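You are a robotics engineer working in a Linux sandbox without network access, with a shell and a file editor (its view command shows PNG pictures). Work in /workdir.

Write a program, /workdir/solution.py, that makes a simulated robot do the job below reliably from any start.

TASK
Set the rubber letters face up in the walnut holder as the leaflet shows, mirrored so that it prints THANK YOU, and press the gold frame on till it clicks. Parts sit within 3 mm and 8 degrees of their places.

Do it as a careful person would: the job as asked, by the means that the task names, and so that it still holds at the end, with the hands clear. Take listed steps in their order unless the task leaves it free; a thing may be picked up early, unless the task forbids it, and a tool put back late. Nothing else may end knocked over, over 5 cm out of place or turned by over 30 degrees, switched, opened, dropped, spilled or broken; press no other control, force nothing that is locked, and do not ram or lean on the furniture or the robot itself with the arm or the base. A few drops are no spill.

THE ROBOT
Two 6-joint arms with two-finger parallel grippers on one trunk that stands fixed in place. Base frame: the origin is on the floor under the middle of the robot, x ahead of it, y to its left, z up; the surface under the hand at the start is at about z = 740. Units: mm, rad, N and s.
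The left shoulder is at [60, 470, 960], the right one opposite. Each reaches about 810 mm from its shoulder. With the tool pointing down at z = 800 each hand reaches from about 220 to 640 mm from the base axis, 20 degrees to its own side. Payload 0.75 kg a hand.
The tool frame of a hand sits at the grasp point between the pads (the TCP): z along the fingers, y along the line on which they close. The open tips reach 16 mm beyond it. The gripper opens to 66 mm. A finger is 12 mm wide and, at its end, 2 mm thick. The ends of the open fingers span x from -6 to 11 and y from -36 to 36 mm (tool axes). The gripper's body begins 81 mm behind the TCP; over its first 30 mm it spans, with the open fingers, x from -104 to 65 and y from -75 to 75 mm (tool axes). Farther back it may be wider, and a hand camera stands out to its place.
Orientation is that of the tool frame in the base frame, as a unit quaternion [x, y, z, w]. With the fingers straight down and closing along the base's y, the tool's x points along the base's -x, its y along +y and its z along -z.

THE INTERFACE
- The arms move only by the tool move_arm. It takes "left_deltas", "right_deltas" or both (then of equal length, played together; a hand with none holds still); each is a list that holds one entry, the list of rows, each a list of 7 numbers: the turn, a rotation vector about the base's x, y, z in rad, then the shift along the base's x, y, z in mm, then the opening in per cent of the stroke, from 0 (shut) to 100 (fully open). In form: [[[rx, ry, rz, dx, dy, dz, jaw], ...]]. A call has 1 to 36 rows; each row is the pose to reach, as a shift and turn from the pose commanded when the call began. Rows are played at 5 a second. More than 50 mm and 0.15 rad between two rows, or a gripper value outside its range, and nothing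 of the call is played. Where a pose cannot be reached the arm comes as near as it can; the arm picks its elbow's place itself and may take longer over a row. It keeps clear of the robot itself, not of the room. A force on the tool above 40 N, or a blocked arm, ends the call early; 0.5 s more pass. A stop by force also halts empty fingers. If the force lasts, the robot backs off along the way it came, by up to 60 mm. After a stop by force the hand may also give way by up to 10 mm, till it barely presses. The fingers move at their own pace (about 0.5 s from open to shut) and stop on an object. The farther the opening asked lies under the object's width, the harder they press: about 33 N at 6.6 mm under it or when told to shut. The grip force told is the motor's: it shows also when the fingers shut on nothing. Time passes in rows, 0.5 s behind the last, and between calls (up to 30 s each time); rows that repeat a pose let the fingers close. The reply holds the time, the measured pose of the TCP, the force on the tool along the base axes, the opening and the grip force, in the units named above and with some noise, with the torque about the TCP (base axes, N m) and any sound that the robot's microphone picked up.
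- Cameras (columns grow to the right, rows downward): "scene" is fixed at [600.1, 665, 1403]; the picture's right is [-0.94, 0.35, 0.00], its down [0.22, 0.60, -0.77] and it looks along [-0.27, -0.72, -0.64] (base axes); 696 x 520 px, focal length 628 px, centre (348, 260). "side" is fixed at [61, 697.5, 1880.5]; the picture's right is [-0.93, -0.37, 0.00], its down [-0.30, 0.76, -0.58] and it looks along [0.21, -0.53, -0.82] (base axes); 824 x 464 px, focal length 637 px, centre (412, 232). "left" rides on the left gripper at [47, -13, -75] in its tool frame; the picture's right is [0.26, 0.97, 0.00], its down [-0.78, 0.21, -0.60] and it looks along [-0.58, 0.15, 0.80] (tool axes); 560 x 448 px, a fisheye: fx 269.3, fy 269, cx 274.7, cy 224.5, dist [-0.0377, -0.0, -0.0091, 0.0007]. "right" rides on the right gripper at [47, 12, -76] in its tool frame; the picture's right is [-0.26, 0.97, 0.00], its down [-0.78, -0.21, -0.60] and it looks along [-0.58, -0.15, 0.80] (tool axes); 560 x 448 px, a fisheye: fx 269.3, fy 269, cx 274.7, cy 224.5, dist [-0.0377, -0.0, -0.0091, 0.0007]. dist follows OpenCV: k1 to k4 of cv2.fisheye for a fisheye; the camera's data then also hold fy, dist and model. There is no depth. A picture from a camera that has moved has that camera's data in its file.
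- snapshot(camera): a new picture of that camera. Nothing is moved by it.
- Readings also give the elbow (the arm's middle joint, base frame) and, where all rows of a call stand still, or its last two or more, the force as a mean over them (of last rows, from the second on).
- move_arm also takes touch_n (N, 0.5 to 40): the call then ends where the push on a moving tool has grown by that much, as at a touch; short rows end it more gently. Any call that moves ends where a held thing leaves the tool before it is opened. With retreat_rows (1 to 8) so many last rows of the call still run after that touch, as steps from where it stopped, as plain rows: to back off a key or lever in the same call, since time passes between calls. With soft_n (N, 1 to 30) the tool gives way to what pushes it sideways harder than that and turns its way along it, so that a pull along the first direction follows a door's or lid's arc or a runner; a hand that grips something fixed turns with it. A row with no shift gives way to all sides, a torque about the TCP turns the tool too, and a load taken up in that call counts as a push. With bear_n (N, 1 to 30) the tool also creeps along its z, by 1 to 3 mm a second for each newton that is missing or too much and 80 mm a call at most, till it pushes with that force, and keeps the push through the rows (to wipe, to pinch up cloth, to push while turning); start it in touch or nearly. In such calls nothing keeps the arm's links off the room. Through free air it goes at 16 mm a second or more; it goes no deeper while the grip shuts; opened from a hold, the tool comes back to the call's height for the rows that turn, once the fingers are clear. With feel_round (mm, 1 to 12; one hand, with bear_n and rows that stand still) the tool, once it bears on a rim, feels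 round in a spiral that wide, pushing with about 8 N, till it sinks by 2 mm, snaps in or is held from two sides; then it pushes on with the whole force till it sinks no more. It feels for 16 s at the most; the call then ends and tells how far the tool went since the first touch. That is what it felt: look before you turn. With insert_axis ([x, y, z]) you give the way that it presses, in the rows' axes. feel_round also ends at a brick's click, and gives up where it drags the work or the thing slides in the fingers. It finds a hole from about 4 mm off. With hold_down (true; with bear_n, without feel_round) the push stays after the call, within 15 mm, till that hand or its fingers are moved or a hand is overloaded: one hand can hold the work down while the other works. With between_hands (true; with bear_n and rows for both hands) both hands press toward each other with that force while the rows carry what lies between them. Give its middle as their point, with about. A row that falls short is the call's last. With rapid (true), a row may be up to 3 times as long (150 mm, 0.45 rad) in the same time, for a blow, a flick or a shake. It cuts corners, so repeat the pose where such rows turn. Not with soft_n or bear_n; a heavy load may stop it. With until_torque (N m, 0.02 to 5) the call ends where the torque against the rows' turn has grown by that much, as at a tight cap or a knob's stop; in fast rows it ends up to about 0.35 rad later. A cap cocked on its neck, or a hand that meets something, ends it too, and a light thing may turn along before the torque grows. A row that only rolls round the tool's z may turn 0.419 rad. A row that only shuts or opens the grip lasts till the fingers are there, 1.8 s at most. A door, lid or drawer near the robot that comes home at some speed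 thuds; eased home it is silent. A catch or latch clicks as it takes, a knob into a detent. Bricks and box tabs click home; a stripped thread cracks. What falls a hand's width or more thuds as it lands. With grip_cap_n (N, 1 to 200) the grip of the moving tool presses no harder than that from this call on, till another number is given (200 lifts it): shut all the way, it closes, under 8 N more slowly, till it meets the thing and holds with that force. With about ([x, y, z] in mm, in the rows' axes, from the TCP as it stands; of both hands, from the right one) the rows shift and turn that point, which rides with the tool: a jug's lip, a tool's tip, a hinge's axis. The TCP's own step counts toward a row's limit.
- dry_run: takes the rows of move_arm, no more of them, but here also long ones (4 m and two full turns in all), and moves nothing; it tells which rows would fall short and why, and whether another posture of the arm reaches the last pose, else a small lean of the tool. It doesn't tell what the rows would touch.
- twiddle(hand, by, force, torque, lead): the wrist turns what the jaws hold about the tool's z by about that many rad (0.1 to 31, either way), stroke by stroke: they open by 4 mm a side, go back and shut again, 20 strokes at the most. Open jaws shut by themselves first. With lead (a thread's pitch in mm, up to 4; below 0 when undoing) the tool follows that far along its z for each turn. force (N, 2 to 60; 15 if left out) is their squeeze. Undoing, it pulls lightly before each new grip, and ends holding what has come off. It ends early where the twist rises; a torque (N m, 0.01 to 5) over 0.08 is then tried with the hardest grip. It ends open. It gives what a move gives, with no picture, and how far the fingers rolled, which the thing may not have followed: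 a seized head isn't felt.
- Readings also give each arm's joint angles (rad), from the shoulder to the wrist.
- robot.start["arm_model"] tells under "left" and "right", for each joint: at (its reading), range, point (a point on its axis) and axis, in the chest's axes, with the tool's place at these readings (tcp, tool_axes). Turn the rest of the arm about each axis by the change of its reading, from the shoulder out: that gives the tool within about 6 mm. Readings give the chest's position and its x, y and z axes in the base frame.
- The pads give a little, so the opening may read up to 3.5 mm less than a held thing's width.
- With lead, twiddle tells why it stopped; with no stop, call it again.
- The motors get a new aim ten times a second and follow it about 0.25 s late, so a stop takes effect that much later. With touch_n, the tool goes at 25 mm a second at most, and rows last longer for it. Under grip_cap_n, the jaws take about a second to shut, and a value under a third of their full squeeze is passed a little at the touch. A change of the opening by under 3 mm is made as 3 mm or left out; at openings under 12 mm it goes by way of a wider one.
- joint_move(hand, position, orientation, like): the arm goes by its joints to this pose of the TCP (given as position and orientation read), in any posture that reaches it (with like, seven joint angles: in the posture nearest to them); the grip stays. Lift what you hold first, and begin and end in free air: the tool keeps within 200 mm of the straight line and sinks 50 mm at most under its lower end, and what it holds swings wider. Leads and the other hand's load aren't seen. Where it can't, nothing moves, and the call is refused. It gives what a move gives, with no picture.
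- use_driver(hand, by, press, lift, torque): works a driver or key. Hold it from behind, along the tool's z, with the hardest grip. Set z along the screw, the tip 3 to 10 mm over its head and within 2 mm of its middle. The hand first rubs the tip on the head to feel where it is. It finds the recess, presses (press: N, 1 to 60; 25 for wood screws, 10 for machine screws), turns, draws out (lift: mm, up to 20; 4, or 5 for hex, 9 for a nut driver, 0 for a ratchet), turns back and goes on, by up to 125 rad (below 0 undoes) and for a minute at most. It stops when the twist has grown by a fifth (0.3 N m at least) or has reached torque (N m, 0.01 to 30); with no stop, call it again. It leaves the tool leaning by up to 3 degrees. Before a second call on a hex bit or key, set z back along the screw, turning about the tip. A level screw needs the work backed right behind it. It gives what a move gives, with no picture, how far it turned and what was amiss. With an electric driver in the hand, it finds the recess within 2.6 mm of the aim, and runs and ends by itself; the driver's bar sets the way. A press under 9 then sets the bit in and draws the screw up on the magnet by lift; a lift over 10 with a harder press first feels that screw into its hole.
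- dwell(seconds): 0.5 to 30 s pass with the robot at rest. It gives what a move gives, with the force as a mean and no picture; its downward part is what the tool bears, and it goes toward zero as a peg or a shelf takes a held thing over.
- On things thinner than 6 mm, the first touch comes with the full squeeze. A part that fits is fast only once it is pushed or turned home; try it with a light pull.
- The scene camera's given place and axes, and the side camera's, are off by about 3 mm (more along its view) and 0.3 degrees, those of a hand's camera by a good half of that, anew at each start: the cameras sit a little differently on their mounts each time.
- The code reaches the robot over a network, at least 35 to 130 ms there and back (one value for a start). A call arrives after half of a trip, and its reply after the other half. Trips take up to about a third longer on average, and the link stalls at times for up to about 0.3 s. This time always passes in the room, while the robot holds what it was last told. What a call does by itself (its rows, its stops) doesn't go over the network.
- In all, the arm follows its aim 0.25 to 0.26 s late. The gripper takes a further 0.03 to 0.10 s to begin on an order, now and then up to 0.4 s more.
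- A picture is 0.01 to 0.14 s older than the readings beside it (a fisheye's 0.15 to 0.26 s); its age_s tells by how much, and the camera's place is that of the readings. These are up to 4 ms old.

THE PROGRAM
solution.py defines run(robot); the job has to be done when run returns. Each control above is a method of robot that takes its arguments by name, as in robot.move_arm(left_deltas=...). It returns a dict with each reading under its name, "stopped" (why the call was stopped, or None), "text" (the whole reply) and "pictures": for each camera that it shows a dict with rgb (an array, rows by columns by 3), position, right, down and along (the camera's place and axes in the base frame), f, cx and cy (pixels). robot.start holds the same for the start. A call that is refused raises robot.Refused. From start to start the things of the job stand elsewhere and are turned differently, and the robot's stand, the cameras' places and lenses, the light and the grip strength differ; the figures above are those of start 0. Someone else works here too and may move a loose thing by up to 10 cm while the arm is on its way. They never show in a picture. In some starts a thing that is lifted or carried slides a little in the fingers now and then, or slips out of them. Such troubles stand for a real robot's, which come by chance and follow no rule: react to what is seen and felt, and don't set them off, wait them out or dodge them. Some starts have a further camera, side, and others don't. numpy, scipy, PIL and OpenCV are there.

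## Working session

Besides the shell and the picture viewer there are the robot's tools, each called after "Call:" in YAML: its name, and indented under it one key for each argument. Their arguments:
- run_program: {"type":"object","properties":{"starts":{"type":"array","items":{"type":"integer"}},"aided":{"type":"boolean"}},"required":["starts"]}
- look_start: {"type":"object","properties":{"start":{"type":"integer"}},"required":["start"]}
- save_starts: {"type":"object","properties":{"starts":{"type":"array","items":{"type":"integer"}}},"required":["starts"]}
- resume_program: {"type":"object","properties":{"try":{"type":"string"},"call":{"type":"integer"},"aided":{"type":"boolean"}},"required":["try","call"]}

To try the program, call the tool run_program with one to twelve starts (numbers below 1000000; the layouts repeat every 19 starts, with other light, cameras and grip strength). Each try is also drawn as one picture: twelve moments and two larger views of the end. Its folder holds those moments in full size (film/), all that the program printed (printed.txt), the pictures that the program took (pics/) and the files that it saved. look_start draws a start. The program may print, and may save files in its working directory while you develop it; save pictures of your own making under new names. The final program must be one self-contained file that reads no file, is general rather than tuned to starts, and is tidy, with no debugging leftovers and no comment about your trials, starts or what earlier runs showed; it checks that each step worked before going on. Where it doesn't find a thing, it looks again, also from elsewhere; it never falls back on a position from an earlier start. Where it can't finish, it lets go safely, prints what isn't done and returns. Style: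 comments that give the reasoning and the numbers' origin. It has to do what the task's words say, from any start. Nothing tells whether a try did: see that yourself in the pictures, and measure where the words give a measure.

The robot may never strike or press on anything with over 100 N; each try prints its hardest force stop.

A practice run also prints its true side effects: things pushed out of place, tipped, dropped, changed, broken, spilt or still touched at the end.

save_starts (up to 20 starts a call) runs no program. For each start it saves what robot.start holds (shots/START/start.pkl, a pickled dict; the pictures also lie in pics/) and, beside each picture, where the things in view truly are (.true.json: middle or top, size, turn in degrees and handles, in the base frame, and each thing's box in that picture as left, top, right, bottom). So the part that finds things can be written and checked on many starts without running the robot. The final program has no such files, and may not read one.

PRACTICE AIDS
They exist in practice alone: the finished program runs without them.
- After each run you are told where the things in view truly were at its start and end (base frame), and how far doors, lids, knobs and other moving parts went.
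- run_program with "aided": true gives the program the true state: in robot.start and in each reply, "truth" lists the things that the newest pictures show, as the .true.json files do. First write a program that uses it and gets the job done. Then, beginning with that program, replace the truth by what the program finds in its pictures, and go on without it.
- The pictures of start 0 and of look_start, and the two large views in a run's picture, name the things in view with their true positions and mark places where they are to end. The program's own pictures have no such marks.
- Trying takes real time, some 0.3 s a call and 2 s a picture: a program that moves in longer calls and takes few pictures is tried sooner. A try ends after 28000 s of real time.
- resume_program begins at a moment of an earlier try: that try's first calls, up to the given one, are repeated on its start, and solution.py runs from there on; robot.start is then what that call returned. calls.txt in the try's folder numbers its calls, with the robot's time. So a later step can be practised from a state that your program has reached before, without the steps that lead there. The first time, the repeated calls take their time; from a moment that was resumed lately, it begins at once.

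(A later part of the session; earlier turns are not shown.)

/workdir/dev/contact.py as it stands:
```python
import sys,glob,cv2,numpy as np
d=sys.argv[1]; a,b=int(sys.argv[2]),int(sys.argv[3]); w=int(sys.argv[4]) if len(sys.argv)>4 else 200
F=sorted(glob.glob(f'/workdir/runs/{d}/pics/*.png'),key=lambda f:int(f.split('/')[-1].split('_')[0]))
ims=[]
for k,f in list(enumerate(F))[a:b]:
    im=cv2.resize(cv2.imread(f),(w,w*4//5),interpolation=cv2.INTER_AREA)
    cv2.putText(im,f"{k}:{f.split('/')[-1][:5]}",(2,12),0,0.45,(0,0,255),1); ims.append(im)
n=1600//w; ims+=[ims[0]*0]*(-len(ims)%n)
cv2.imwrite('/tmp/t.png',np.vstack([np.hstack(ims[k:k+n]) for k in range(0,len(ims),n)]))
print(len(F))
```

```bash
cd /workdir; sed -n '1741,2282p' solution.py
```

```text
        room = distances(spots + 10 * UP, [HOLDER_BOX] + self.scene.things(self.block))
        cost = (np.abs(spots[:, 1] - middle) / 60 + (spots[:, 0] + 92) / 60
                + 2 * ramp(room, 45, 25) + 0.2 * RNG.random(len(spots)))
        chosen = []
        for i in np.argsort(cost):
            if room[i] > 25 and all(norm(spots[i] - spot) > 35 for _, spot in chosen):
                chosen.append((cost[i], spots[i]))
        return chosen[:count] + chosen[count::3]

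    def via(self, tilts, onward):
        """The best hop to a free spot, to rest there with one of these tilts; `onward`
        tells what it costs to go on from such a pose. Let go with a lean of up to 18
        degrees, half of what would tip it over, a block rocks into its rest."""
        best = None
        for spot_cost, spot in self.free_spots():
            for R in (rz(yaw * DEG) @ tilt for tilt in tilts for yaw in range(0, 360, 30)):
                # The tool's tilt is quick to reckon, so it serves to sort the options.
                options = [(cost + (angle(-UP, leaning @ grip.tool[:3, 2]) / 0.7) ** 2,
                            cost, arm, grip, leaning)
                           for held, arm, grip in self.holds if abs(R[2] @ grip.tool[:3, 1]) < 0.1
                           for lean in (0, -9, 9, -18, 18)
                           for cost in [held + (lean / 14) ** 2]
                           for leaning in [R @ rot(grip.tool[:3, 1] * lean * DEG)]]
                rest = None
                for least, cost, arm, grip, leaning in sorted(options, key=lambda o: o[0])[:40]:
                    if best and spot_cost + least + (rest or 0) > best.cost:
                        break
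                    T = pose(leaning, set_down(leaning, spot[None], [BOARD_BOX])[0])
                    cost += self.effort(arm, T, grip)
                    if cost < np.inf:
                        if rest is None:
                            rest = onward(pose(R, set_down(R, spot[None], [BOARD_BOX])[0]))
                        best = cheapest([Hop(spot_cost + cost + rest, arm, grip, T, False),
                                         *([best] if best else [])])
                        if rest == np.inf:
                            break
        return best

    def next_hop(self):
        """If it is due, into its pocket, or onto a spot from which it gets there; else
        upright to where both arms reach; else onto its side, ready to be stood up; else
        out into the open as it is."""
        def to_pocket(T):
            hop = self.direct(T)
            return hop.cost if hop else np.inf

        def to_upright(T):
            grips = [grip for grip in BLOCK_GRIPS if 35 * DEG < grip.tilt < 50 * DEG]
            return min((way[0] for way in self.ways_to_hold(T, grips)), default=np.inf)

        hop = None
        if self.block.letter == self.scene.due:
            hop = self.direct(self.block.T)
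            if hop is None or hop.cost > 4:
                other = self.via(RESTING[:1], to_pocket)
                if other and (hop is None or other.cost + 2 < hop.cost):
                    hop = other
        sides = [turn(way * np.pi / 2) for turn in (rx, ry) for way in (1, -1)]
        return (hop or self.via(RESTING[:1], lambda T: 0) or self.via(sides, to_upright)
                or self.via([RESTING[1], *sides], lambda T: 0))


def viewpoints(arm, point, distance, solids):
    """Tool poses whose camera has the point at this distance, just above the fingers
    in its picture, each with the direction in which it sees the point."""
    ray = arm.mount[:3, :3] @ [0, -np.sin(22 * DEG), np.cos(22 * DEG)]
    found = []
    for R in (rz(yaw * DEG) @ ry(tilt * DEG) @ DOWN
              for yaw in range(0, 360, 15) for tilt in (0, -14, -28)):
        tool = pose(R, point - R @ (ray * distance + arm.mount[:3, 3]))
        if arm.reaches(tool, 0.15) and clearance(tool, STROKE, solids) > 12:
            found.append((tool, R @ ray))
    return found


# ---------------------------------------------------------------- the job

class Load:
    """A block in a hand or about to be: the grip, and its pose G in the tool frame."""

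    # Its play in the fingers (across them, along them, upward), and a likely turn.
    PLAY, TURN = spread([0.7, 1.5, 1.5], 1.5), 9 * DEG

    def __init__(self, grip, letter=None):
        self.grip, self.letter, self.G = grip, letter, inv(grip.tool)

    def balls(self):
        return np.r_[apply(self.G, MIDDLE), 26][None]

    def boxes(self, T):
        return block_boxes(T, 1.5)

    def places(self, scene, arm):
        """Poses just above the board at which it could be let go, each with a cost."""
        T = arm.tool @ self.G
        return [(cost, pose(R, set_down(R, spot[None], [BOARD_BOX])[0] + 2 * UP))
                for cost, spot in Planner(scene, [arm], Block(T, None)).free_spots()
                for R in (rz(yaw * DEG) @ T[:3, :3] for yaw in range(0, 360, 30))]

    def outline(self, T, eye, blockers=()):
        return block_outline(T, eye, self.letter, blockers)

    def find(self, view, T, blockers):
        """Its pose in a view from right above; it has to be near T. Bare ground fits the
        outline by up to 0.5, so a poor fit counts only with a block's colour inside it."""
        fit = fit_outline(view, lambda T, eye: self.outline(T, eye, blockers), T,
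                          apply(T, MIDDLE), spread([2.5, 2.5, 1], [2, 2, 4]), (5, 3, 2), 150)
        inside = sample(view.pale, view.project(apply(fit.T, 0.6 * (CORNERS - MIDDLE) + MIDDLE)))
        if fit.share < (0.42 if inside.mean() > 0.3 else 0.58):
            raise Trouble("a block is not where it was")
        return fit.T


class FrameLoad(Load):
    """The same for the frame, which the pads hold upright by its flat sides."""

    PLAY, TURN = spread([0.7, 1.5, 1.5], [2, 0.3, 1]), 3 * DEG

    def balls(self):
        middles = apply(self.G, grid([-17, 17], np.linspace(-107, 107, 12), [7]))
        return np.c_[middles, np.full(len(middles), 13)]

    def boxes(self, T):
        return frame_boxes(T, 1.)

    def places(self, scene, arm):
        return [(abs(x) / 100, pose(R, [x, 0, BOARD_TOP + 1]))
                for x in (-85, -70, 70, 85) for R in (rz(0), rz(np.pi))
                if R[:, 0] @ (arm.tool @ self.G)[:3, 0] > 0]

    def outline(self, T, eye, blockers=()):
        """Once it is down, the letters stand in its window and hide much of the rim."""
        return frame_outline(T, eye, [*blockers, *seated_boxes(range(9), 1.)])

    def find(self, view, T, blockers):
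        fit = fit_outline(view, lambda T, eye: self.outline(T, eye, blockers), T,
                          T[:3, 3], spread([2, 2, 1], 0.7), (5, 3, 2), 150)
        if fit.share < 0.5:
            raise Trouble("the frame is not where it was")
        return fit.T


class Job:
    def __init__(self, robot):
        self.robot = robot
        self.scene = Scene()
        board = self.locate_board()
        if board is None:
            raise Trouble("no camera shows the board")
        self.arms = [Arm(robot, hand, inv(board)) for hand in ("left", "right")]
        self.out = set(self.arms)       # the arms that are not parked
        self.load = None
        self.presses = 0                # on the frame, since it was laid on
        for arm in self.arms:
            self.look(arm)

    def locate_board(self):
        for camera in ("scene", "side", "left", "right") * 2:
            try:
                board = find_board(snapshot(self.robot, camera))
            except self.robot.Refused:
                continue
            if board is not None:
                return board
        return None

    def follow_board(self):
        """Finds the board anew, with the arms raised as they were at first. If it lies
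        elsewhere by more than the cameras disagree, someone has shifted it."""
        for arm in list(self.out):
            self.park(arm)
        self.out = set(self.arms)
        for arm in self.arms:
            arm.travel(np.array([arm.q, arm.raised]))
        board, corners = self.locate_board(), grid(*np.c_[-BOARD, BOARD], [0])
        if board is None:               # a frame that has dropped onto the holder can hide it
            return
        if norm(apply(self.arms[0].base @ board, corners) - corners).max() > 15:
            self.scene.leaflet = None
            for arm in self.arms:
                arm.begin_learning(inv(board))
                self.look(arm)
            raise Trouble("the board is not where it was")

    # ------------------------------------------------------------ moving and looking

    def go(self, arm, tool):
        """Takes the hand up, over and down to a pose, with the other arm out of the way."""
        for other in self.out - {arm}:
            self.park(other)
        self.out.add(arm)
        self.transit(arm, tool)

    def park(self, arm):
        side = 1 if arm.hand == "left" else -1
        self.transit(arm, arm.base @ pose(rz(-side * 0.5) @ DOWN, [290, 380 * side, 1000]))
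        self.out.discard(arm)

    def transit(self, arm, tool):
        """Of ever higher ways, and then of ways nearer the robot, takes the first that is clear."""
        start, solids = arm.tool, self.scene.solids()
        load = self.load.balls() if self.load else np.zeros((0, 4))
        ways = []
        for back, height in ((0, 60), (0, 90), (0, 130), (60, 130), (120, 170), (180, 220)):
            ends = [shifted(T, UP * max(height - T[2, 3], 0)) for T in (start, tool)]
            middle = [shifted(T, [-back, 0, 0]) for T in ends] if back else []
            corners = np.array([np.clip(arm.joints(T), LOWEST - 0.2, HIGHEST + 0.1)
                                for T in (ends[0], *middle, ends[1], tool)])
            steps = np.concatenate([np.linspace(a, b, 14)[1:] for a, b in
                                    zip(corners[:-2], corners[1:-1])])[:-1]
            gap = min(clearance(arm.model(q)[0], max(arm.jaw, arm.width), solids, load)
                      - 100 * (gap_to_bar(arm.hand, q) < 0) for q in steps)
            ways.append((gap, corners))
            if gap > 6:
                break
        corners = max(ways, key=lambda way: way[0])[1]
        arm.travel(np.r_[[arm.q], corners])
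        if norm(arm.tool[:3, 3] - tool[:3, 3]) > 12:
            arm.aim = None
            raise Trouble(f"the {arm.hand} arm did not get where it was sent")

    def look(self, arm):
        view = arm.view()
        held = self.load.boxes(arm.tool @ self.load.G) if self.load else []
        view.placed = place_view(arm, view, self.scene.seated, self.scene.things(grow=1.5) + held)
        return view

    def look_from(self, arm, tool):
        arm.jaw = STROKE
        self.go(arm, tool)
        return self.look(arm)

    def look_down(self, arm, point, distance):
        """A view of a point from as near above as the arm gets."""
        options = viewpoints(arm, point, distance, self.scene.solids())
        if not options:
            return self.look(arm)
        return self.look_from(arm, min(options, key=lambda o: o[1][2] + 0.05 * RNG.random())[0])

    def look_at_holder(self, arm):
        return self.look_down(arm, np.array([0, 50 if arm.hand == "left" else -50, 50]), 170)

    def survey(self, again):
        """Finds all things anew, from five viewpoints of each hand: its half of the holder,
        the board in front of that, the near and the far corner, and the board's end. Looking
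        again, it shifts them; with a letter lost, it adds the table behind and beyond."""
        sights = [([-80, 60, 10], [1, -1, -3]), ([-100, 235, 10], [1, -1, -4]),
                  ([70, 215, 10], [0, -1, -2]), ([10, 170, 10], [0.5, 1, -3])]
        if again and len(self.scene.loose()) < len(self.scene.missing()):
            sights += [([200, 270, 10], [1, 0, -2]), ([-40, 340, 10], [0, 1, -4])]
        views, jitter = [], 0.5 * again
        for arm in sorted(self.arms, key=lambda arm: arm not in self.out):
            side = np.array([1, 1 if arm.hand == "left" else -1, 1])
            views.append(self.look_at_holder(arm))
            if not views[-1].placed:
                self.follow_board()
            for point, way in sights:
                point = side * point + jitter * RNG.normal(size=3) * [30, 30, 0]
                way = unit(side * way + jitter * RNG.normal(size=3))
                options = viewpoints(arm, point, 210, self.scene.solids())
                if options:
                    views.append(self.look_from(arm, max(options, key=lambda o: o[1] @ way)[0]))
        self.scene.rebuild([view for view in views if view.placed] or views)

    def look_round(self, arm, point):
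        """Three views of a point, from ways as far apart as can be."""
        options = viewpoints(arm, point, 150, self.scene.solids())
        views, ways = [], [-UP]
        for _ in range(3 if options else 0):
            tool, way = max(options, key=lambda o: min(angle(o[1], w) for w in ways)
                            + 0.1 * RNG.random())
            ways.append(way)
            views.append(self.look_from(arm, tool))
        return views

    def inspect(self, point, block=None):
        """Looks closely at a place and enters what lies there, instead of this block.
        Which way up an H stands shows only from above."""
        arm = min(self.arms, key=lambda arm: norm(apply(arm.base, SHOULDER[arm.hand]) - point))
        if block and block.letter == "H" and block.upright:
            views = [self.look_down(arm, point, 140)]
        else:
            views = self.look_round(arm, point)
        self.scene.blocks = [other for other in self.scene.blocks if other is not block]
        block = self.scene.examine(views, point, [block.T] if block else [])
        if block:
            block.inspected = len(views) == 1 or not (block.letter == "H" and block.upright)
        return block

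    # ------------------------------------------------------------ picking and placing

    def pick(self, arm, load, T, blockers, widths):
        """Takes the thing with pose T, after a look from right above it. If the arm lands
        off its mark or the fingers close on the wrong width, it aims off and tries again."""
        grip, offset = load.grip, np.zeros(3)
        tool = T @ grip.tool
        arm.jaw = grip.opening
        self.go(arm, shifted(tool, back_way(tool) * HOVER))
        for _ in range(4):
            T = load.find(self.look(arm), T, blockers)
            tool = T @ grip.tool
            arm.line(shifted(tool, offset), pace=8)
            if norm(apply(tool, PAD) - apply(arm.tool, PAD)) < 3.5:
                arm.set_jaw(0)
                if min(abs(arm.width + 1 - w) for w in widths) < 2.5:   # the pads give 1 mm
                    break
                arm.set_jaw(grip.opening)
            offset = np.clip(offset + 0.6 * (apply(tool, PAD) - apply(arm.tool, PAD)), -2.5, 2.5)
            arm.line(shifted(tool, back_way(tool) * HOVER))
        else:
            raise Trouble("the fingers do not get hold of a part")
        # The fingers have centred it and squared it up.
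        in_hand, across = inv(arm.tool) @ T, grip.tool[:3, 1]
        R = rot(np.cross(in_hand[:3, :3] @ across, [0, 1, 0])) @ in_hand[:3, :3]
        pad = apply(inv(in_hand), PAD)
        load.G = pose(R, PAD - R @ (pad - across * (across @ pad)))
        self.load = load

    def look_at_load(self, arm):
        """Looks where the hand is, and how its load sits in it. It can slide and turn
        between the pads, but hardly across them, and a slide down is the likeliest. A turn
        needs clear proof: from above, edges behind a block can pass for its foot."""
        load, view = self.load, self.look(arm)
        tool = arm.tool
        start, pivot, across, up = tool @ load.G, apply(tool, PAD), tool[:3, 1], back_way(tool)
        axes = np.kron(np.eye(2), np.c_[across, np.cross(up, across), up])
        slides = grid([0], [-3, 0, 3], [-9, -6, -3, 0, 3], [-load.TURN, 0, load.TURN], [0], [0])
        fits = [refine([view], load.outline, T, T, pivot, axes @ load.PLAY @ axes.T)
                for T in (moved(start, axes @ slide, pivot) for slide in slides)]

        def merit(fit):
            _, along, rise, turn = (step_between(start, fit.T, pivot) @ axes)[:4]
            return fit.share - 0.02 * (abs(along) + max(-rise / 2, 1.5 * rise) + abs(turn) / DEG)

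        fit = max(fits, key=merit)
        if fit.share < 0.4 or arm.width < load.grip.width - 4:
            raise Trouble("what was held does not show in the hand")
        load.G = inv(tool) @ fit.T
        return view

    def release(self, arm):
        """Opens the fingers and lifts them off; gives the pose at which the load was let go."""
        T = arm.tool @ self.load.G
        arm.set_jaw(self.load.grip.opening)
        self.load = None
        arm.line(shifted(arm.tool, back_way(arm.tool) * HOVER))
        return T

    def stage(self, arm, target):
        """Sets the held block down on the board, and sees how it has come to rest."""
        load = self.load
        self.go(arm, shifted(target, HOVER * UP) @ inv(load.G))
        self.look_at_load(arm)
        # If it has turned in the fingers, the hand keeps its pose and the block its lean.
        R = arm.tool[:3, :3] @ load.G[:3, :3]
        middle = apply(target, MIDDLE)
        T = pose(R, set_down(R, middle[None], self.scene.grounds())[0])
        arm.line(T @ inv(load.G), pace=6)
        middle = apply(self.release(arm), MIDDLE)
        view = self.look(arm)
        block = self.scene.examine([view], middle) if target[2, 2] > 0.5 else None
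        if block is None or block.letter is None:
            block = self.inspect(middle, block)
        if block is None:
            raise Trouble("a block that was set down does not show")

    def feed(self, arm, target, feigned):
        """Feeds the held block into its pocket; tells how deep it got. On the rim, the
        arm's give can feign a depth of 4 mm, so only the full depth proves that it is
        in. What a go that failed has shown to be feigned does not count in the next."""
        def depth():
            return HOLDER_TOP - feigned - apply(arm.tool, foot)[2]

        foot = self.load.G[:3, 3]
        above = shifted(target, (POCKET_DEPTH + 4) * UP) @ inv(self.load.G)
        arm.line(above, pace=4)
        arm.trim(foot, above)
        tool = shifted(arm.tool, (depth() - 5.5) * UP)
        arm.line(tool, pace=2)
        # On the rim, it is rubbed round in a spiral with the arm's spring on it, a few
        # rows at a time: once it has dropped in, it would drag the board along.
        miss = (target[:3, 3] - apply(arm.tool, foot))[:2]
        turns = np.linspace(0, 6 * np.pi, 24)
        spiral = (0.6 + turns / 11)[:, None] * np.c_[np.cos(turns), np.sin(turns)]
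        q = np.r_[arm.joints(tool)[:3], arm.q[3:]]
        goals = np.array([q + arm.wrist_turn(foot, miss + step) for step in spiral])
        for few in np.split(goals, 6):
            if depth() < 2.5:
                arm.play(few, hold=0)
        if depth() > 2.5:
            arm.line(shifted(arm.tool, (depth() - POCKET_DEPTH) * UP), pace=4)
        return depth()

    def insert(self, arm, target):
        """Sets the held block into its pocket and checks that it sits there."""
        load, slot = self.load, LETTERS.index(self.load.letter)
        self.go(arm, shifted(target, (POCKET_DEPTH + 22) * UP) @ inv(load.G))
        self.look_at_load(arm)
        feigned = 0.
        for _ in range(6):
            tool = target @ inv(load.G)
            if not arm.reaches(tool) or clearance(tool, load.grip.width, self.scene.solids()) < -4:
                raise Trouble(f"{load.letter} has turned too far in the fingers")
            arm.line(shifted(tool, (POCKET_DEPTH + 9) * UP), pace=6)
            self.look_at_load(arm)
            depth = self.feed(arm, target, feigned)
            if depth > POCKET_DEPTH - 5:
                break
            feigned = np.clip(feigned + depth - 2, 0, 3)
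            arm.line(shifted(arm.tool, 16 * UP))
        else:
            raise Trouble(f"{load.letter} does not go into its pocket")
        self.release(arm)
        self.scene.seated.add(slot)
        if not self.scene.is_seated([self.look(arm)], slot):
            raise Trouble(f"{load.letter} does not seem to sit right")

    def hook(self, arm, target, end):
        """Lowers one end of the held frame first, 2 mm too far out, draws its skirt against
        the holder's end, and tips the other end down. So the holder sets its place
        lengthwise, and the rails close over the letters one after the other."""
        corner, outward = FRAME_SEAT[:3, 3] + [0, end * FRAME[1], 0], np.array([0, end, 0])
        pitch = np.array([-end * 3 * DEG, 0, 0])        # keeps the other end 12 mm higher
        point = apply(self.load.G @ inv(target), corner)
        above = moved(target, np.r_[2 * outward + 13 * UP, pitch], corner) @ inv(self.load.G)
        arm.line(above, pace=4)
        arm.trim(point, above, 2 * FRAME[1])
        arm.line(shifted(arm.tool, (corner[2] + 4 - apply(arm.tool, point)[2]) * UP), pace=2)
        arm.trim(point, shifted(above, -3.5 * outward), 2 * FRAME[1])
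        # The wrist tips sooner than the arm follows, which would swing the frame out again.
        step = np.r_[-3 * UP - 2.5 * outward, -pitch]
        arm.line(moved(arm.tool, step, apply(arm.tool, point)), pace=2)

    def recover(self):
        """Frees the hands: a load is set down on the board, empty fingers rise."""
        for arm in self.out:
            if self.load and arm.width > 8:
                arm.line(shifted(arm.tool, 30 * UP))
                self.put_away(arm)
            else:
                self.load = None
                arm.set_jaw(min(max(arm.width + 8, arm.jaw), STROKE))
                arm.line(shifted(arm.tool, max(80 - arm.tool[2, 3], 0) * UP))

    def put_away(self, arm):
        """Lets the load go just above a free place, however it is turned."""
        load, solids = self.load, self.scene.solids()
        cost, tool = min(((cost + effort(arm, T @ inv(load.G), load.grip.opening, solids, 3),
                           T @ inv(load.G)) for cost, T in load.places(self.scene, arm)),
                         key=lambda option: option[0])
        if cost < np.inf:
            self.go(arm, shifted(tool, HOVER * UP))
            arm.line(tool, pace=6)
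        self.release(arm)

    # ------------------------------------------------------------ the steps

    def advance(self):
        """Makes one hop toward getting the letter that is due into its pocket. If no easy
        grip fits, its neighbours are taken aside. Tight grips are for when that does not
        help, and at last the fingers may nudge a neighbour away."""
        scene = self.scene
        if scene.doubtful and len(scene.loose()) < len(scene.missing()):
            self.inspect(scene.doubtful.pop(0))
            return
        for grips, squeeze in ((BLOCK_GRIPS, 0), (TIGHT_GRIPS, 0), (TIGHT_GRIPS, 2.5)):
            for block in scene.waiting() + scene.crowding():
                if not block.inspected and (block.letter in ("H", None) or not block.upright):
                    self.inspect(block.middle, block)
                    return
                more = TIGHT_GRIPS if scene.misses(block) > 1 and grips is BLOCK_GRIPS else []
                hop = Planner(scene, self.arms, block, grips + more, squeeze).next_hop()
                if hop:
                    return self.make_hop(block, hop)
        raise Trouble("no grip fits a block" if scene.waiting() else f"{scene.due} does not show")

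    def make_hop(self, block, hop):
        scene = self.scene
        # Just to move it, it does no harm if the fingers catch the foot instead of the head.
        widths = [hop.grip.width] + ([] if hop.final else [2 * FOOT[1, 1]])
        scene.missed.append(block.middle)           # struck out once it is in the hand
        self.pick(hop.arm, Load(hop.grip, block.letter), block.T, scene.blockers(block), widths)
        scene.missed.pop()
        scene.blocks.remove(block)
        if block.middle[2] > HOLDER_TOP:            # out of a pocket, it must not be jerked
            hop.arm.line(shifted(hop.arm.tool, 16 * UP), pace=3)
        (self.insert if hop.final else self.stage)(hop.arm, hop.target)

    def frame_hop(self, grips, target, squeeze=0.):
        """The best way to take the frame there, near its middle; None if there is none."""
        T = self.scene.frame
        solids = self.scene.solids(without=T)
        target = target if T[0, 0] > 0 else target @ HALF_TURN
        return cheapest(
            Hop(sum(effort(arm, P @ grip.tool, grip.opening, solids, squeeze) for P in (T, target))
                + (apply(grip.tool, PAD)[1] / 45) ** 2 + 0.2 * RNG.random(),
                arm, grip, target, True)
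            for arm in self.arms for grip in grips)

    def drag_frame(self):
        """Drags the frame over the board to lie alongside the holder, a finger's way off."""
        scene, T = self.scene, self.scene.frame
        alongside = pose(p=[np.copysign(80, T[0, 3]), T[1, 3], BOARD_TOP])
        hop = self.frame_hop(DRAG_GRIPS, alongside, squeeze=1.5)
        if hop is None:
            raise Trouble("no grip fits the frame")
        arm, grip = hop.arm, hop.grip
        view = self.look_from(arm, shifted(T @ grip.tool, HOVER * UP))
        T = FrameLoad(grip).find(view, T, scene.blockers(without=T))
        arm.line(T @ grip.tool, pace=5)
        arm.line(hop.target @ grip.tool, pace=5)
        arm.line(shifted(arm.tool, 3 * HOVER * UP))
        scene.frame = hop.target
        self.check_holder()

    def lay_frame(self):
        """Lays the frame over the letters and lets it down onto their shoulders."""
        scene, T = self.scene, self.scene.frame
        hop = self.frame_hop(FRAME_GRIPS, FRAME_SEAT)
        if hop is None:
            return self.drag_frame()
        arm, load, target = hop.arm, FrameLoad(hop.grip), hop.target
        for each in self.arms:
            each.clicks = 0
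        self.pick(arm, load, T, scene.blockers(without=T), [hop.grip.width])
        scene.frame = None
        # From beside the holder, one picture shows the frame and all that it will hide.
        # It crosses level, 15 mm above the letters, as the arm may land 5 mm low and the
        # frame may slide: a skirt that caught them would tip the holder.
        above = shifted(target, (seat(0)[2, 3] + BLOCK_TOP + 15 - target[2, 3]) * UP)
        self.go(arm, shifted(above, [np.copysign(45, T[0, 3]), 0, 0]) @ inv(load.G))
        self.look_at_load(arm)
        arm.line(above @ inv(load.G), pace=8)
        for end in (1, -1) * 3:
            arm.line(shifted(target, 22 * UP) @ inv(load.G), pace=8)
            self.look_at_frame(arm)
            self.hook(arm, target, end)
            if self.look_at_frame(arm) < 4.5:   # at 7 mm its skirt would stand on the holder
                break
            arm.line(shifted(arm.tool, 18 * UP))
        else:
            raise Trouble("the frame does not go over the letters")
```

```bash
cd /workdir; cat > /tmp/f.py <<'E'
import glob,cv2,numpy as np
rows=[]
for s in (318,324,326):
    F=sorted(glob.glob(f'/workdir/runs/039_start{s}/film/*.png'))
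    ims=[]
    for f in F[:9]:
        im=cv2.imread(f); h,w=im.shape[:2]
        im=im[int(.2*h):int(.98*h),int(.22*w):int(.72*w)]
        im=cv2.resize(im,(300,350),interpolation=cv2.INTER_AREA)
        cv2.putText(im,f"{s} {f.split('/')[-1][3:-4]}",(2,16),0,0.6,(0,0,255),2); ims.append(im)
    rows.append(np.hstack([ims[0]]+ims[3:8]))
cv2.imwrite('/tmp/f.png',np.vstack(rows))
E
python3 /tmp/f.py; for s in 318 324 326; do echo $s; ls runs/039_start$s/pics/*.png | wc -l; awk '{if(NR>1 && $2-p>14) print "  gap before call",$1,$2,$2-p; p=$2}' runs/039_start$s/calls.txt; done
```

```text
318
106
  gap before call 30 89.1 33.8
  gap before call 160 380.9 16.8
324
107
  gap before call 31 91.3 33.6
326
101
  gap before call 30 86.8 33.6
```

View /tmp/f.png

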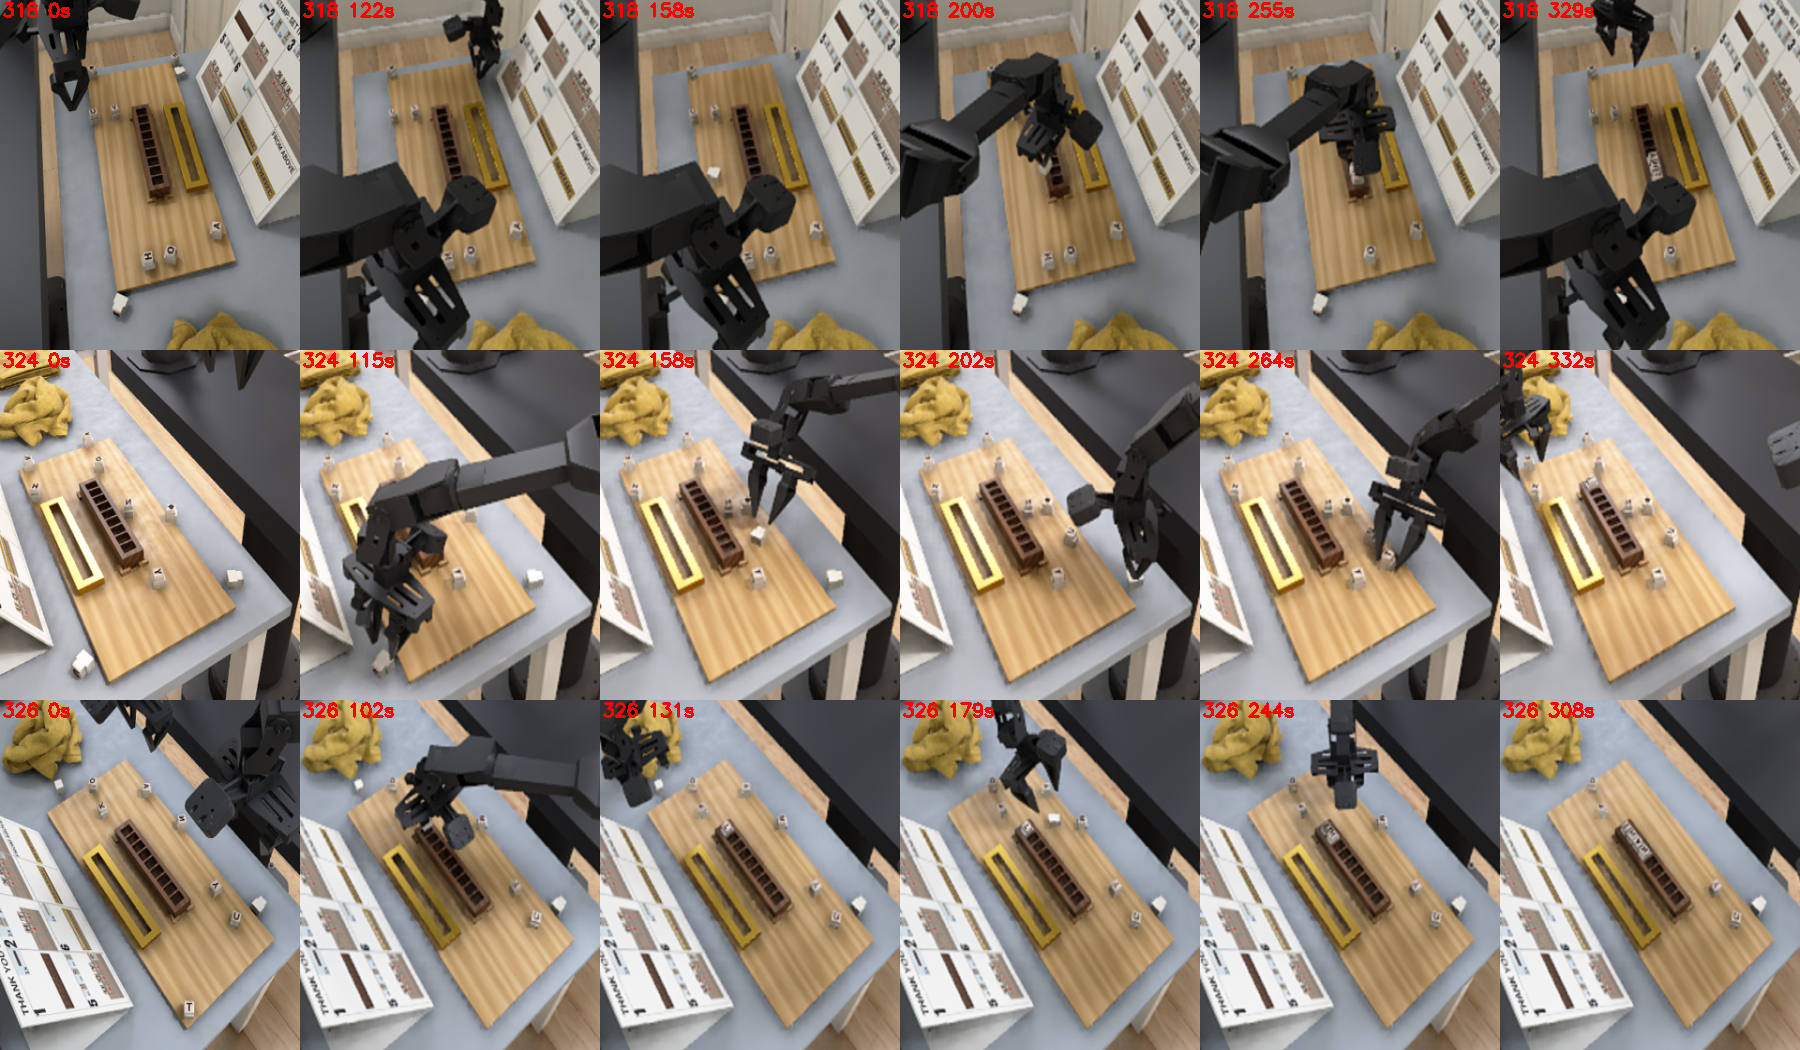

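```bash
cd /workdir; python3 dev/contact.py 039_start324 12 42 266; cp /tmp/t.png /tmp/a.png; python3 dev/contact.py 039_start318 36 76 200; cp /tmp/t.png /tmp/b.png; python3 dev/contact.py 039_start326 40 88 200; cp /tmp/t.png /tmp/c.png
```

```text
107
106
101
```

View /tmp/a.png

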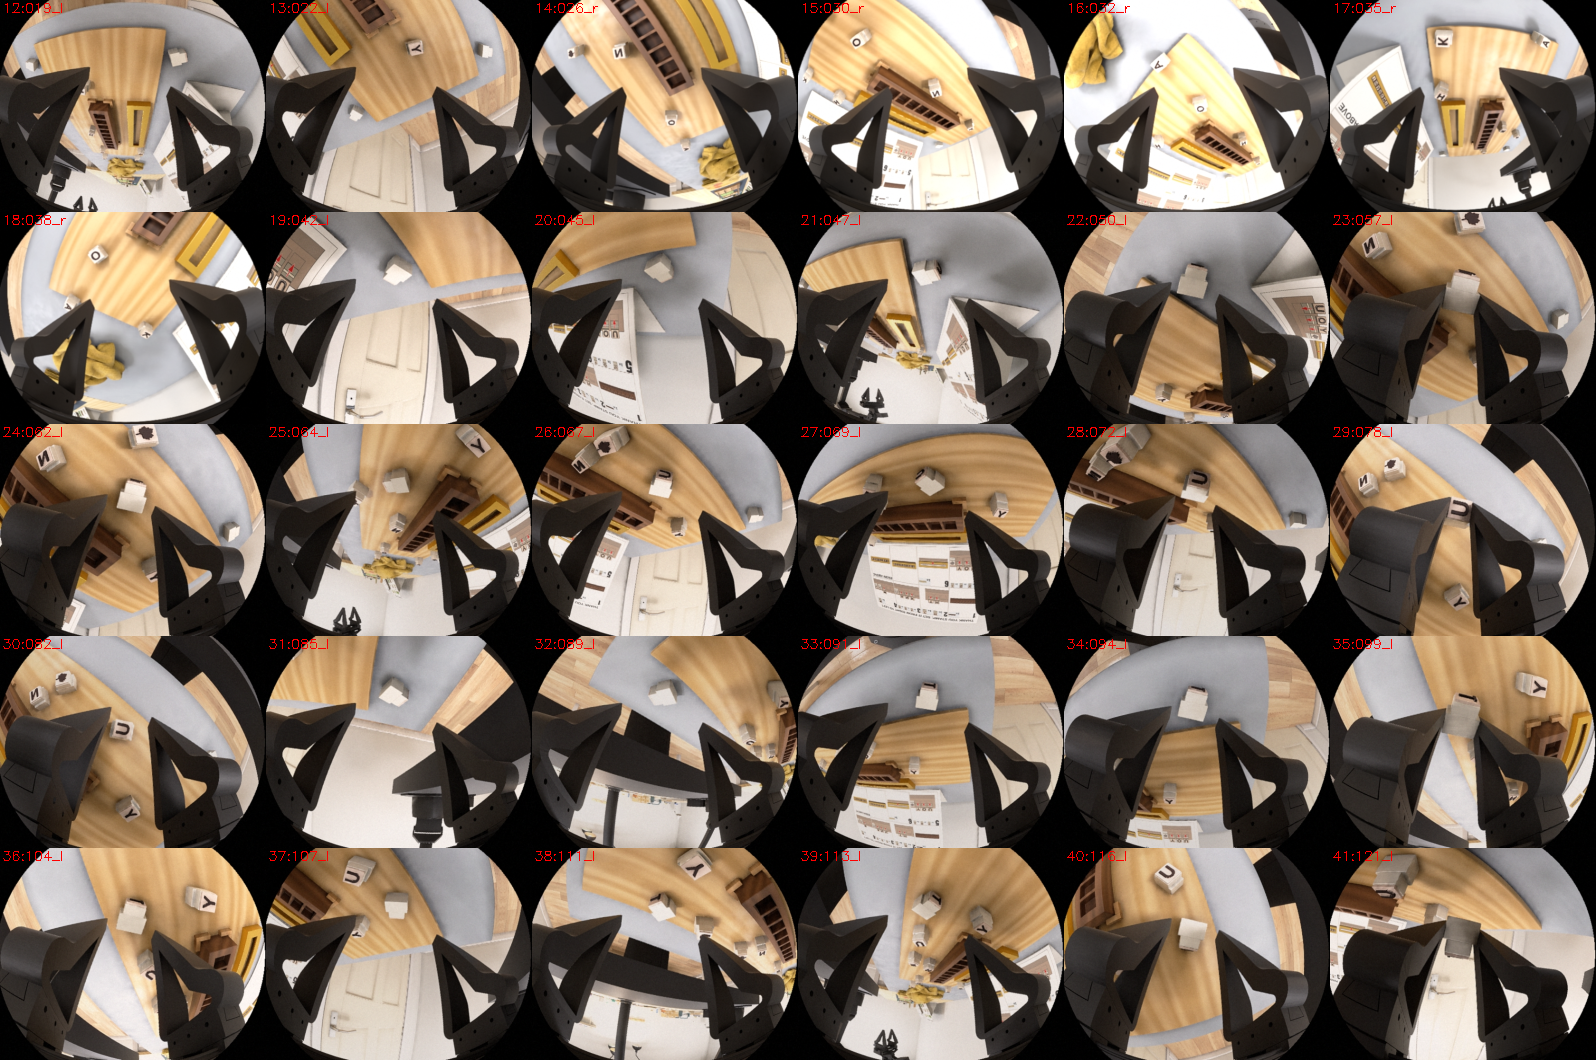

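View /tmp/b.png

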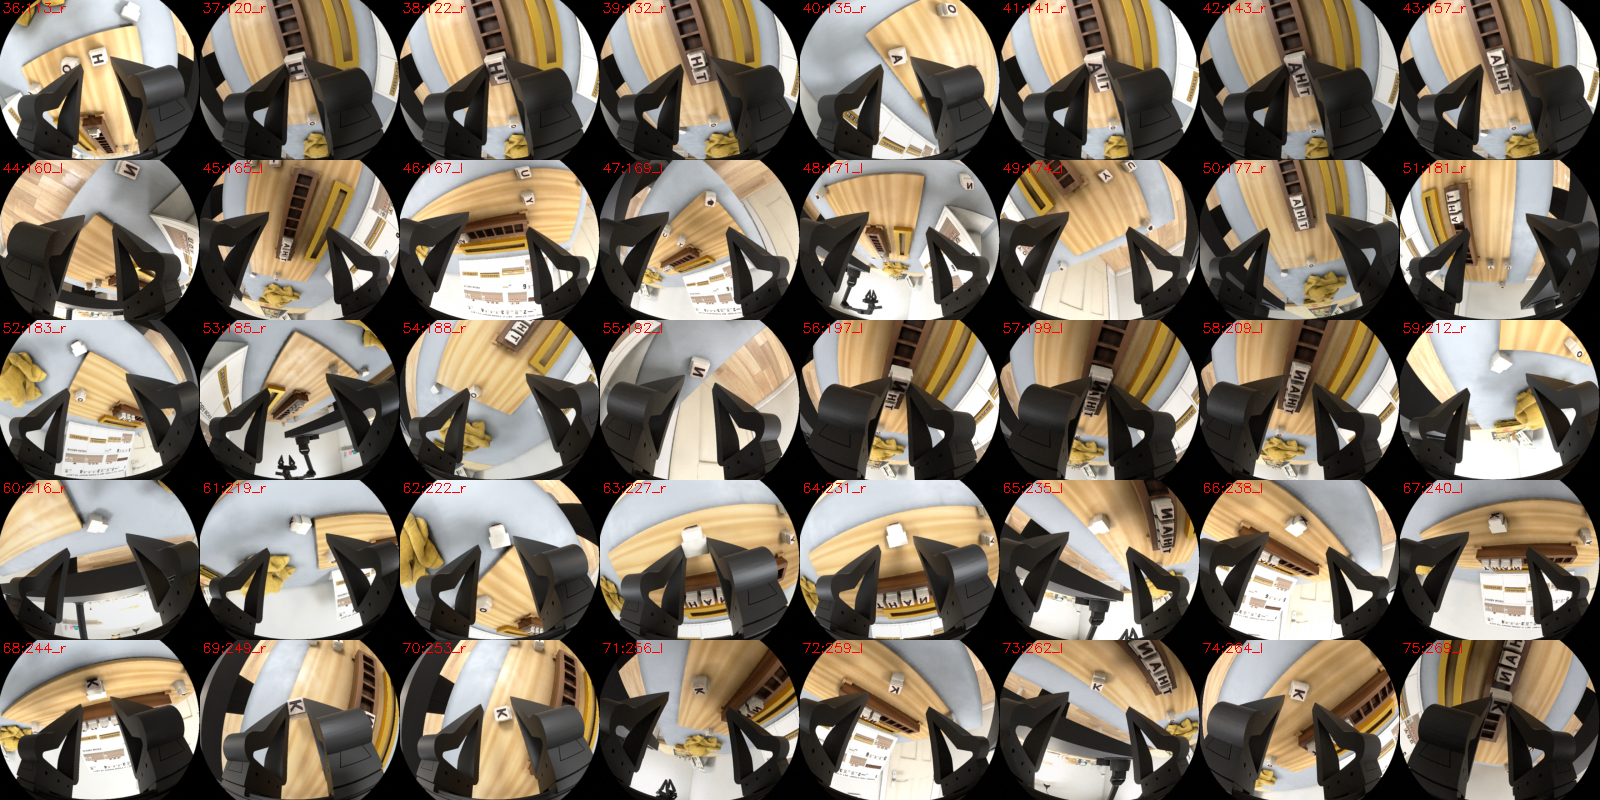

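View /tmp/c.png

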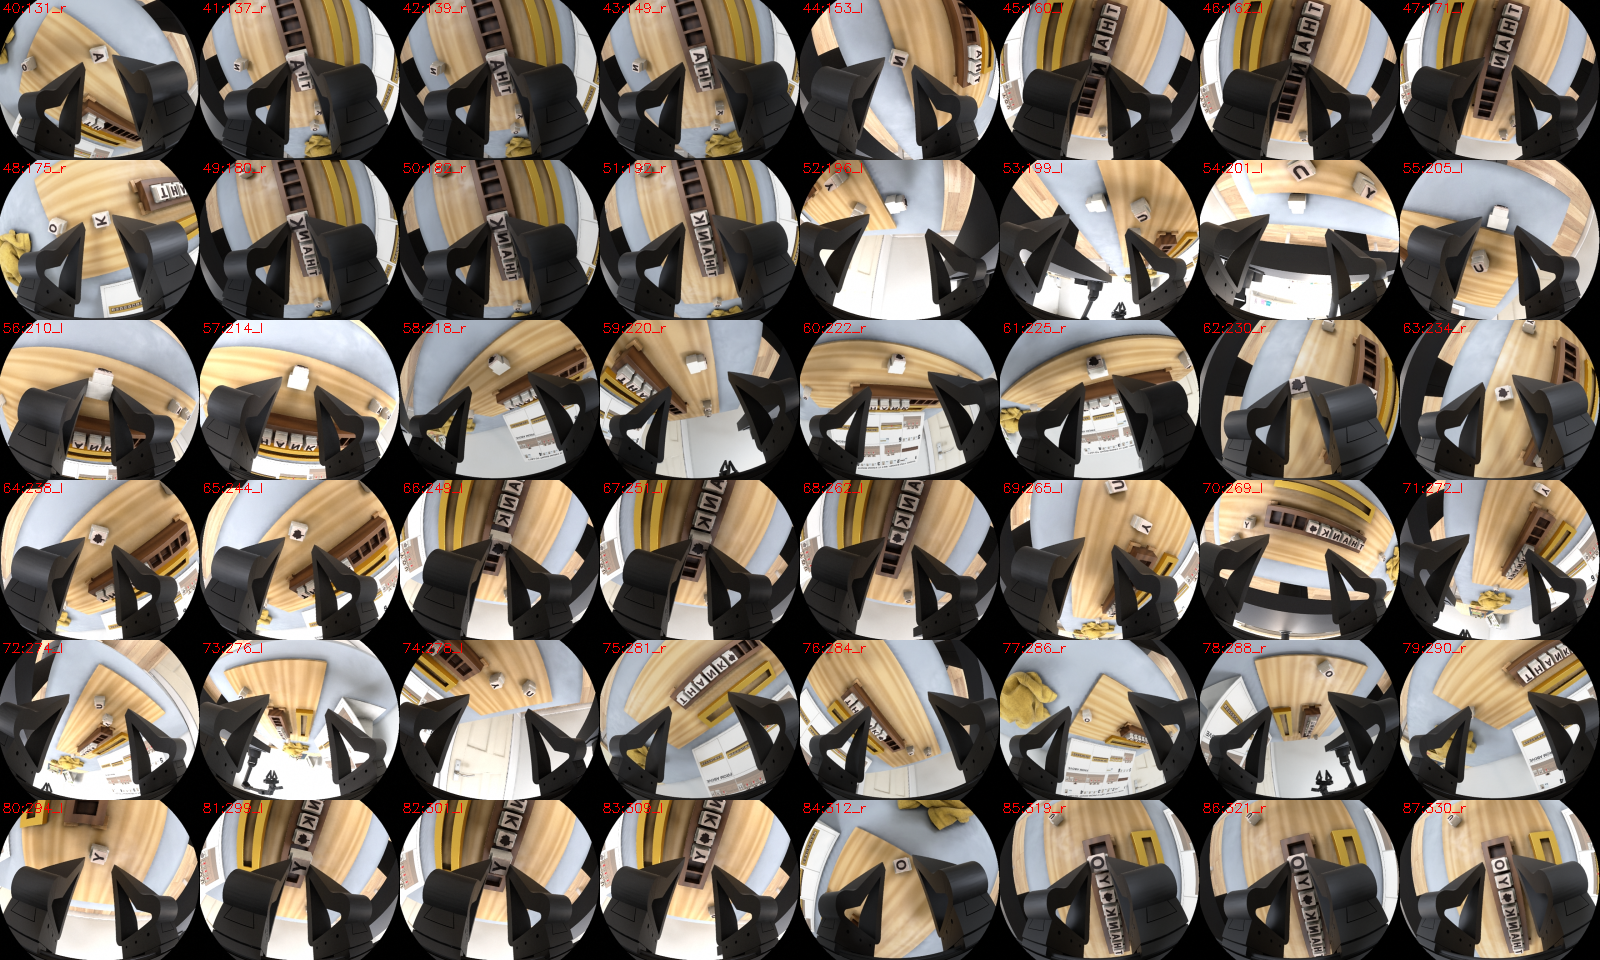

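```bash
cd /workdir; cmp solution.py runs/039_start327/solution.py && echo identical; grep -n "open(\|pickle\|np.load\|imread\|imwrite\|truth" solution.py | grep -v is_open
```

```text
identical
```

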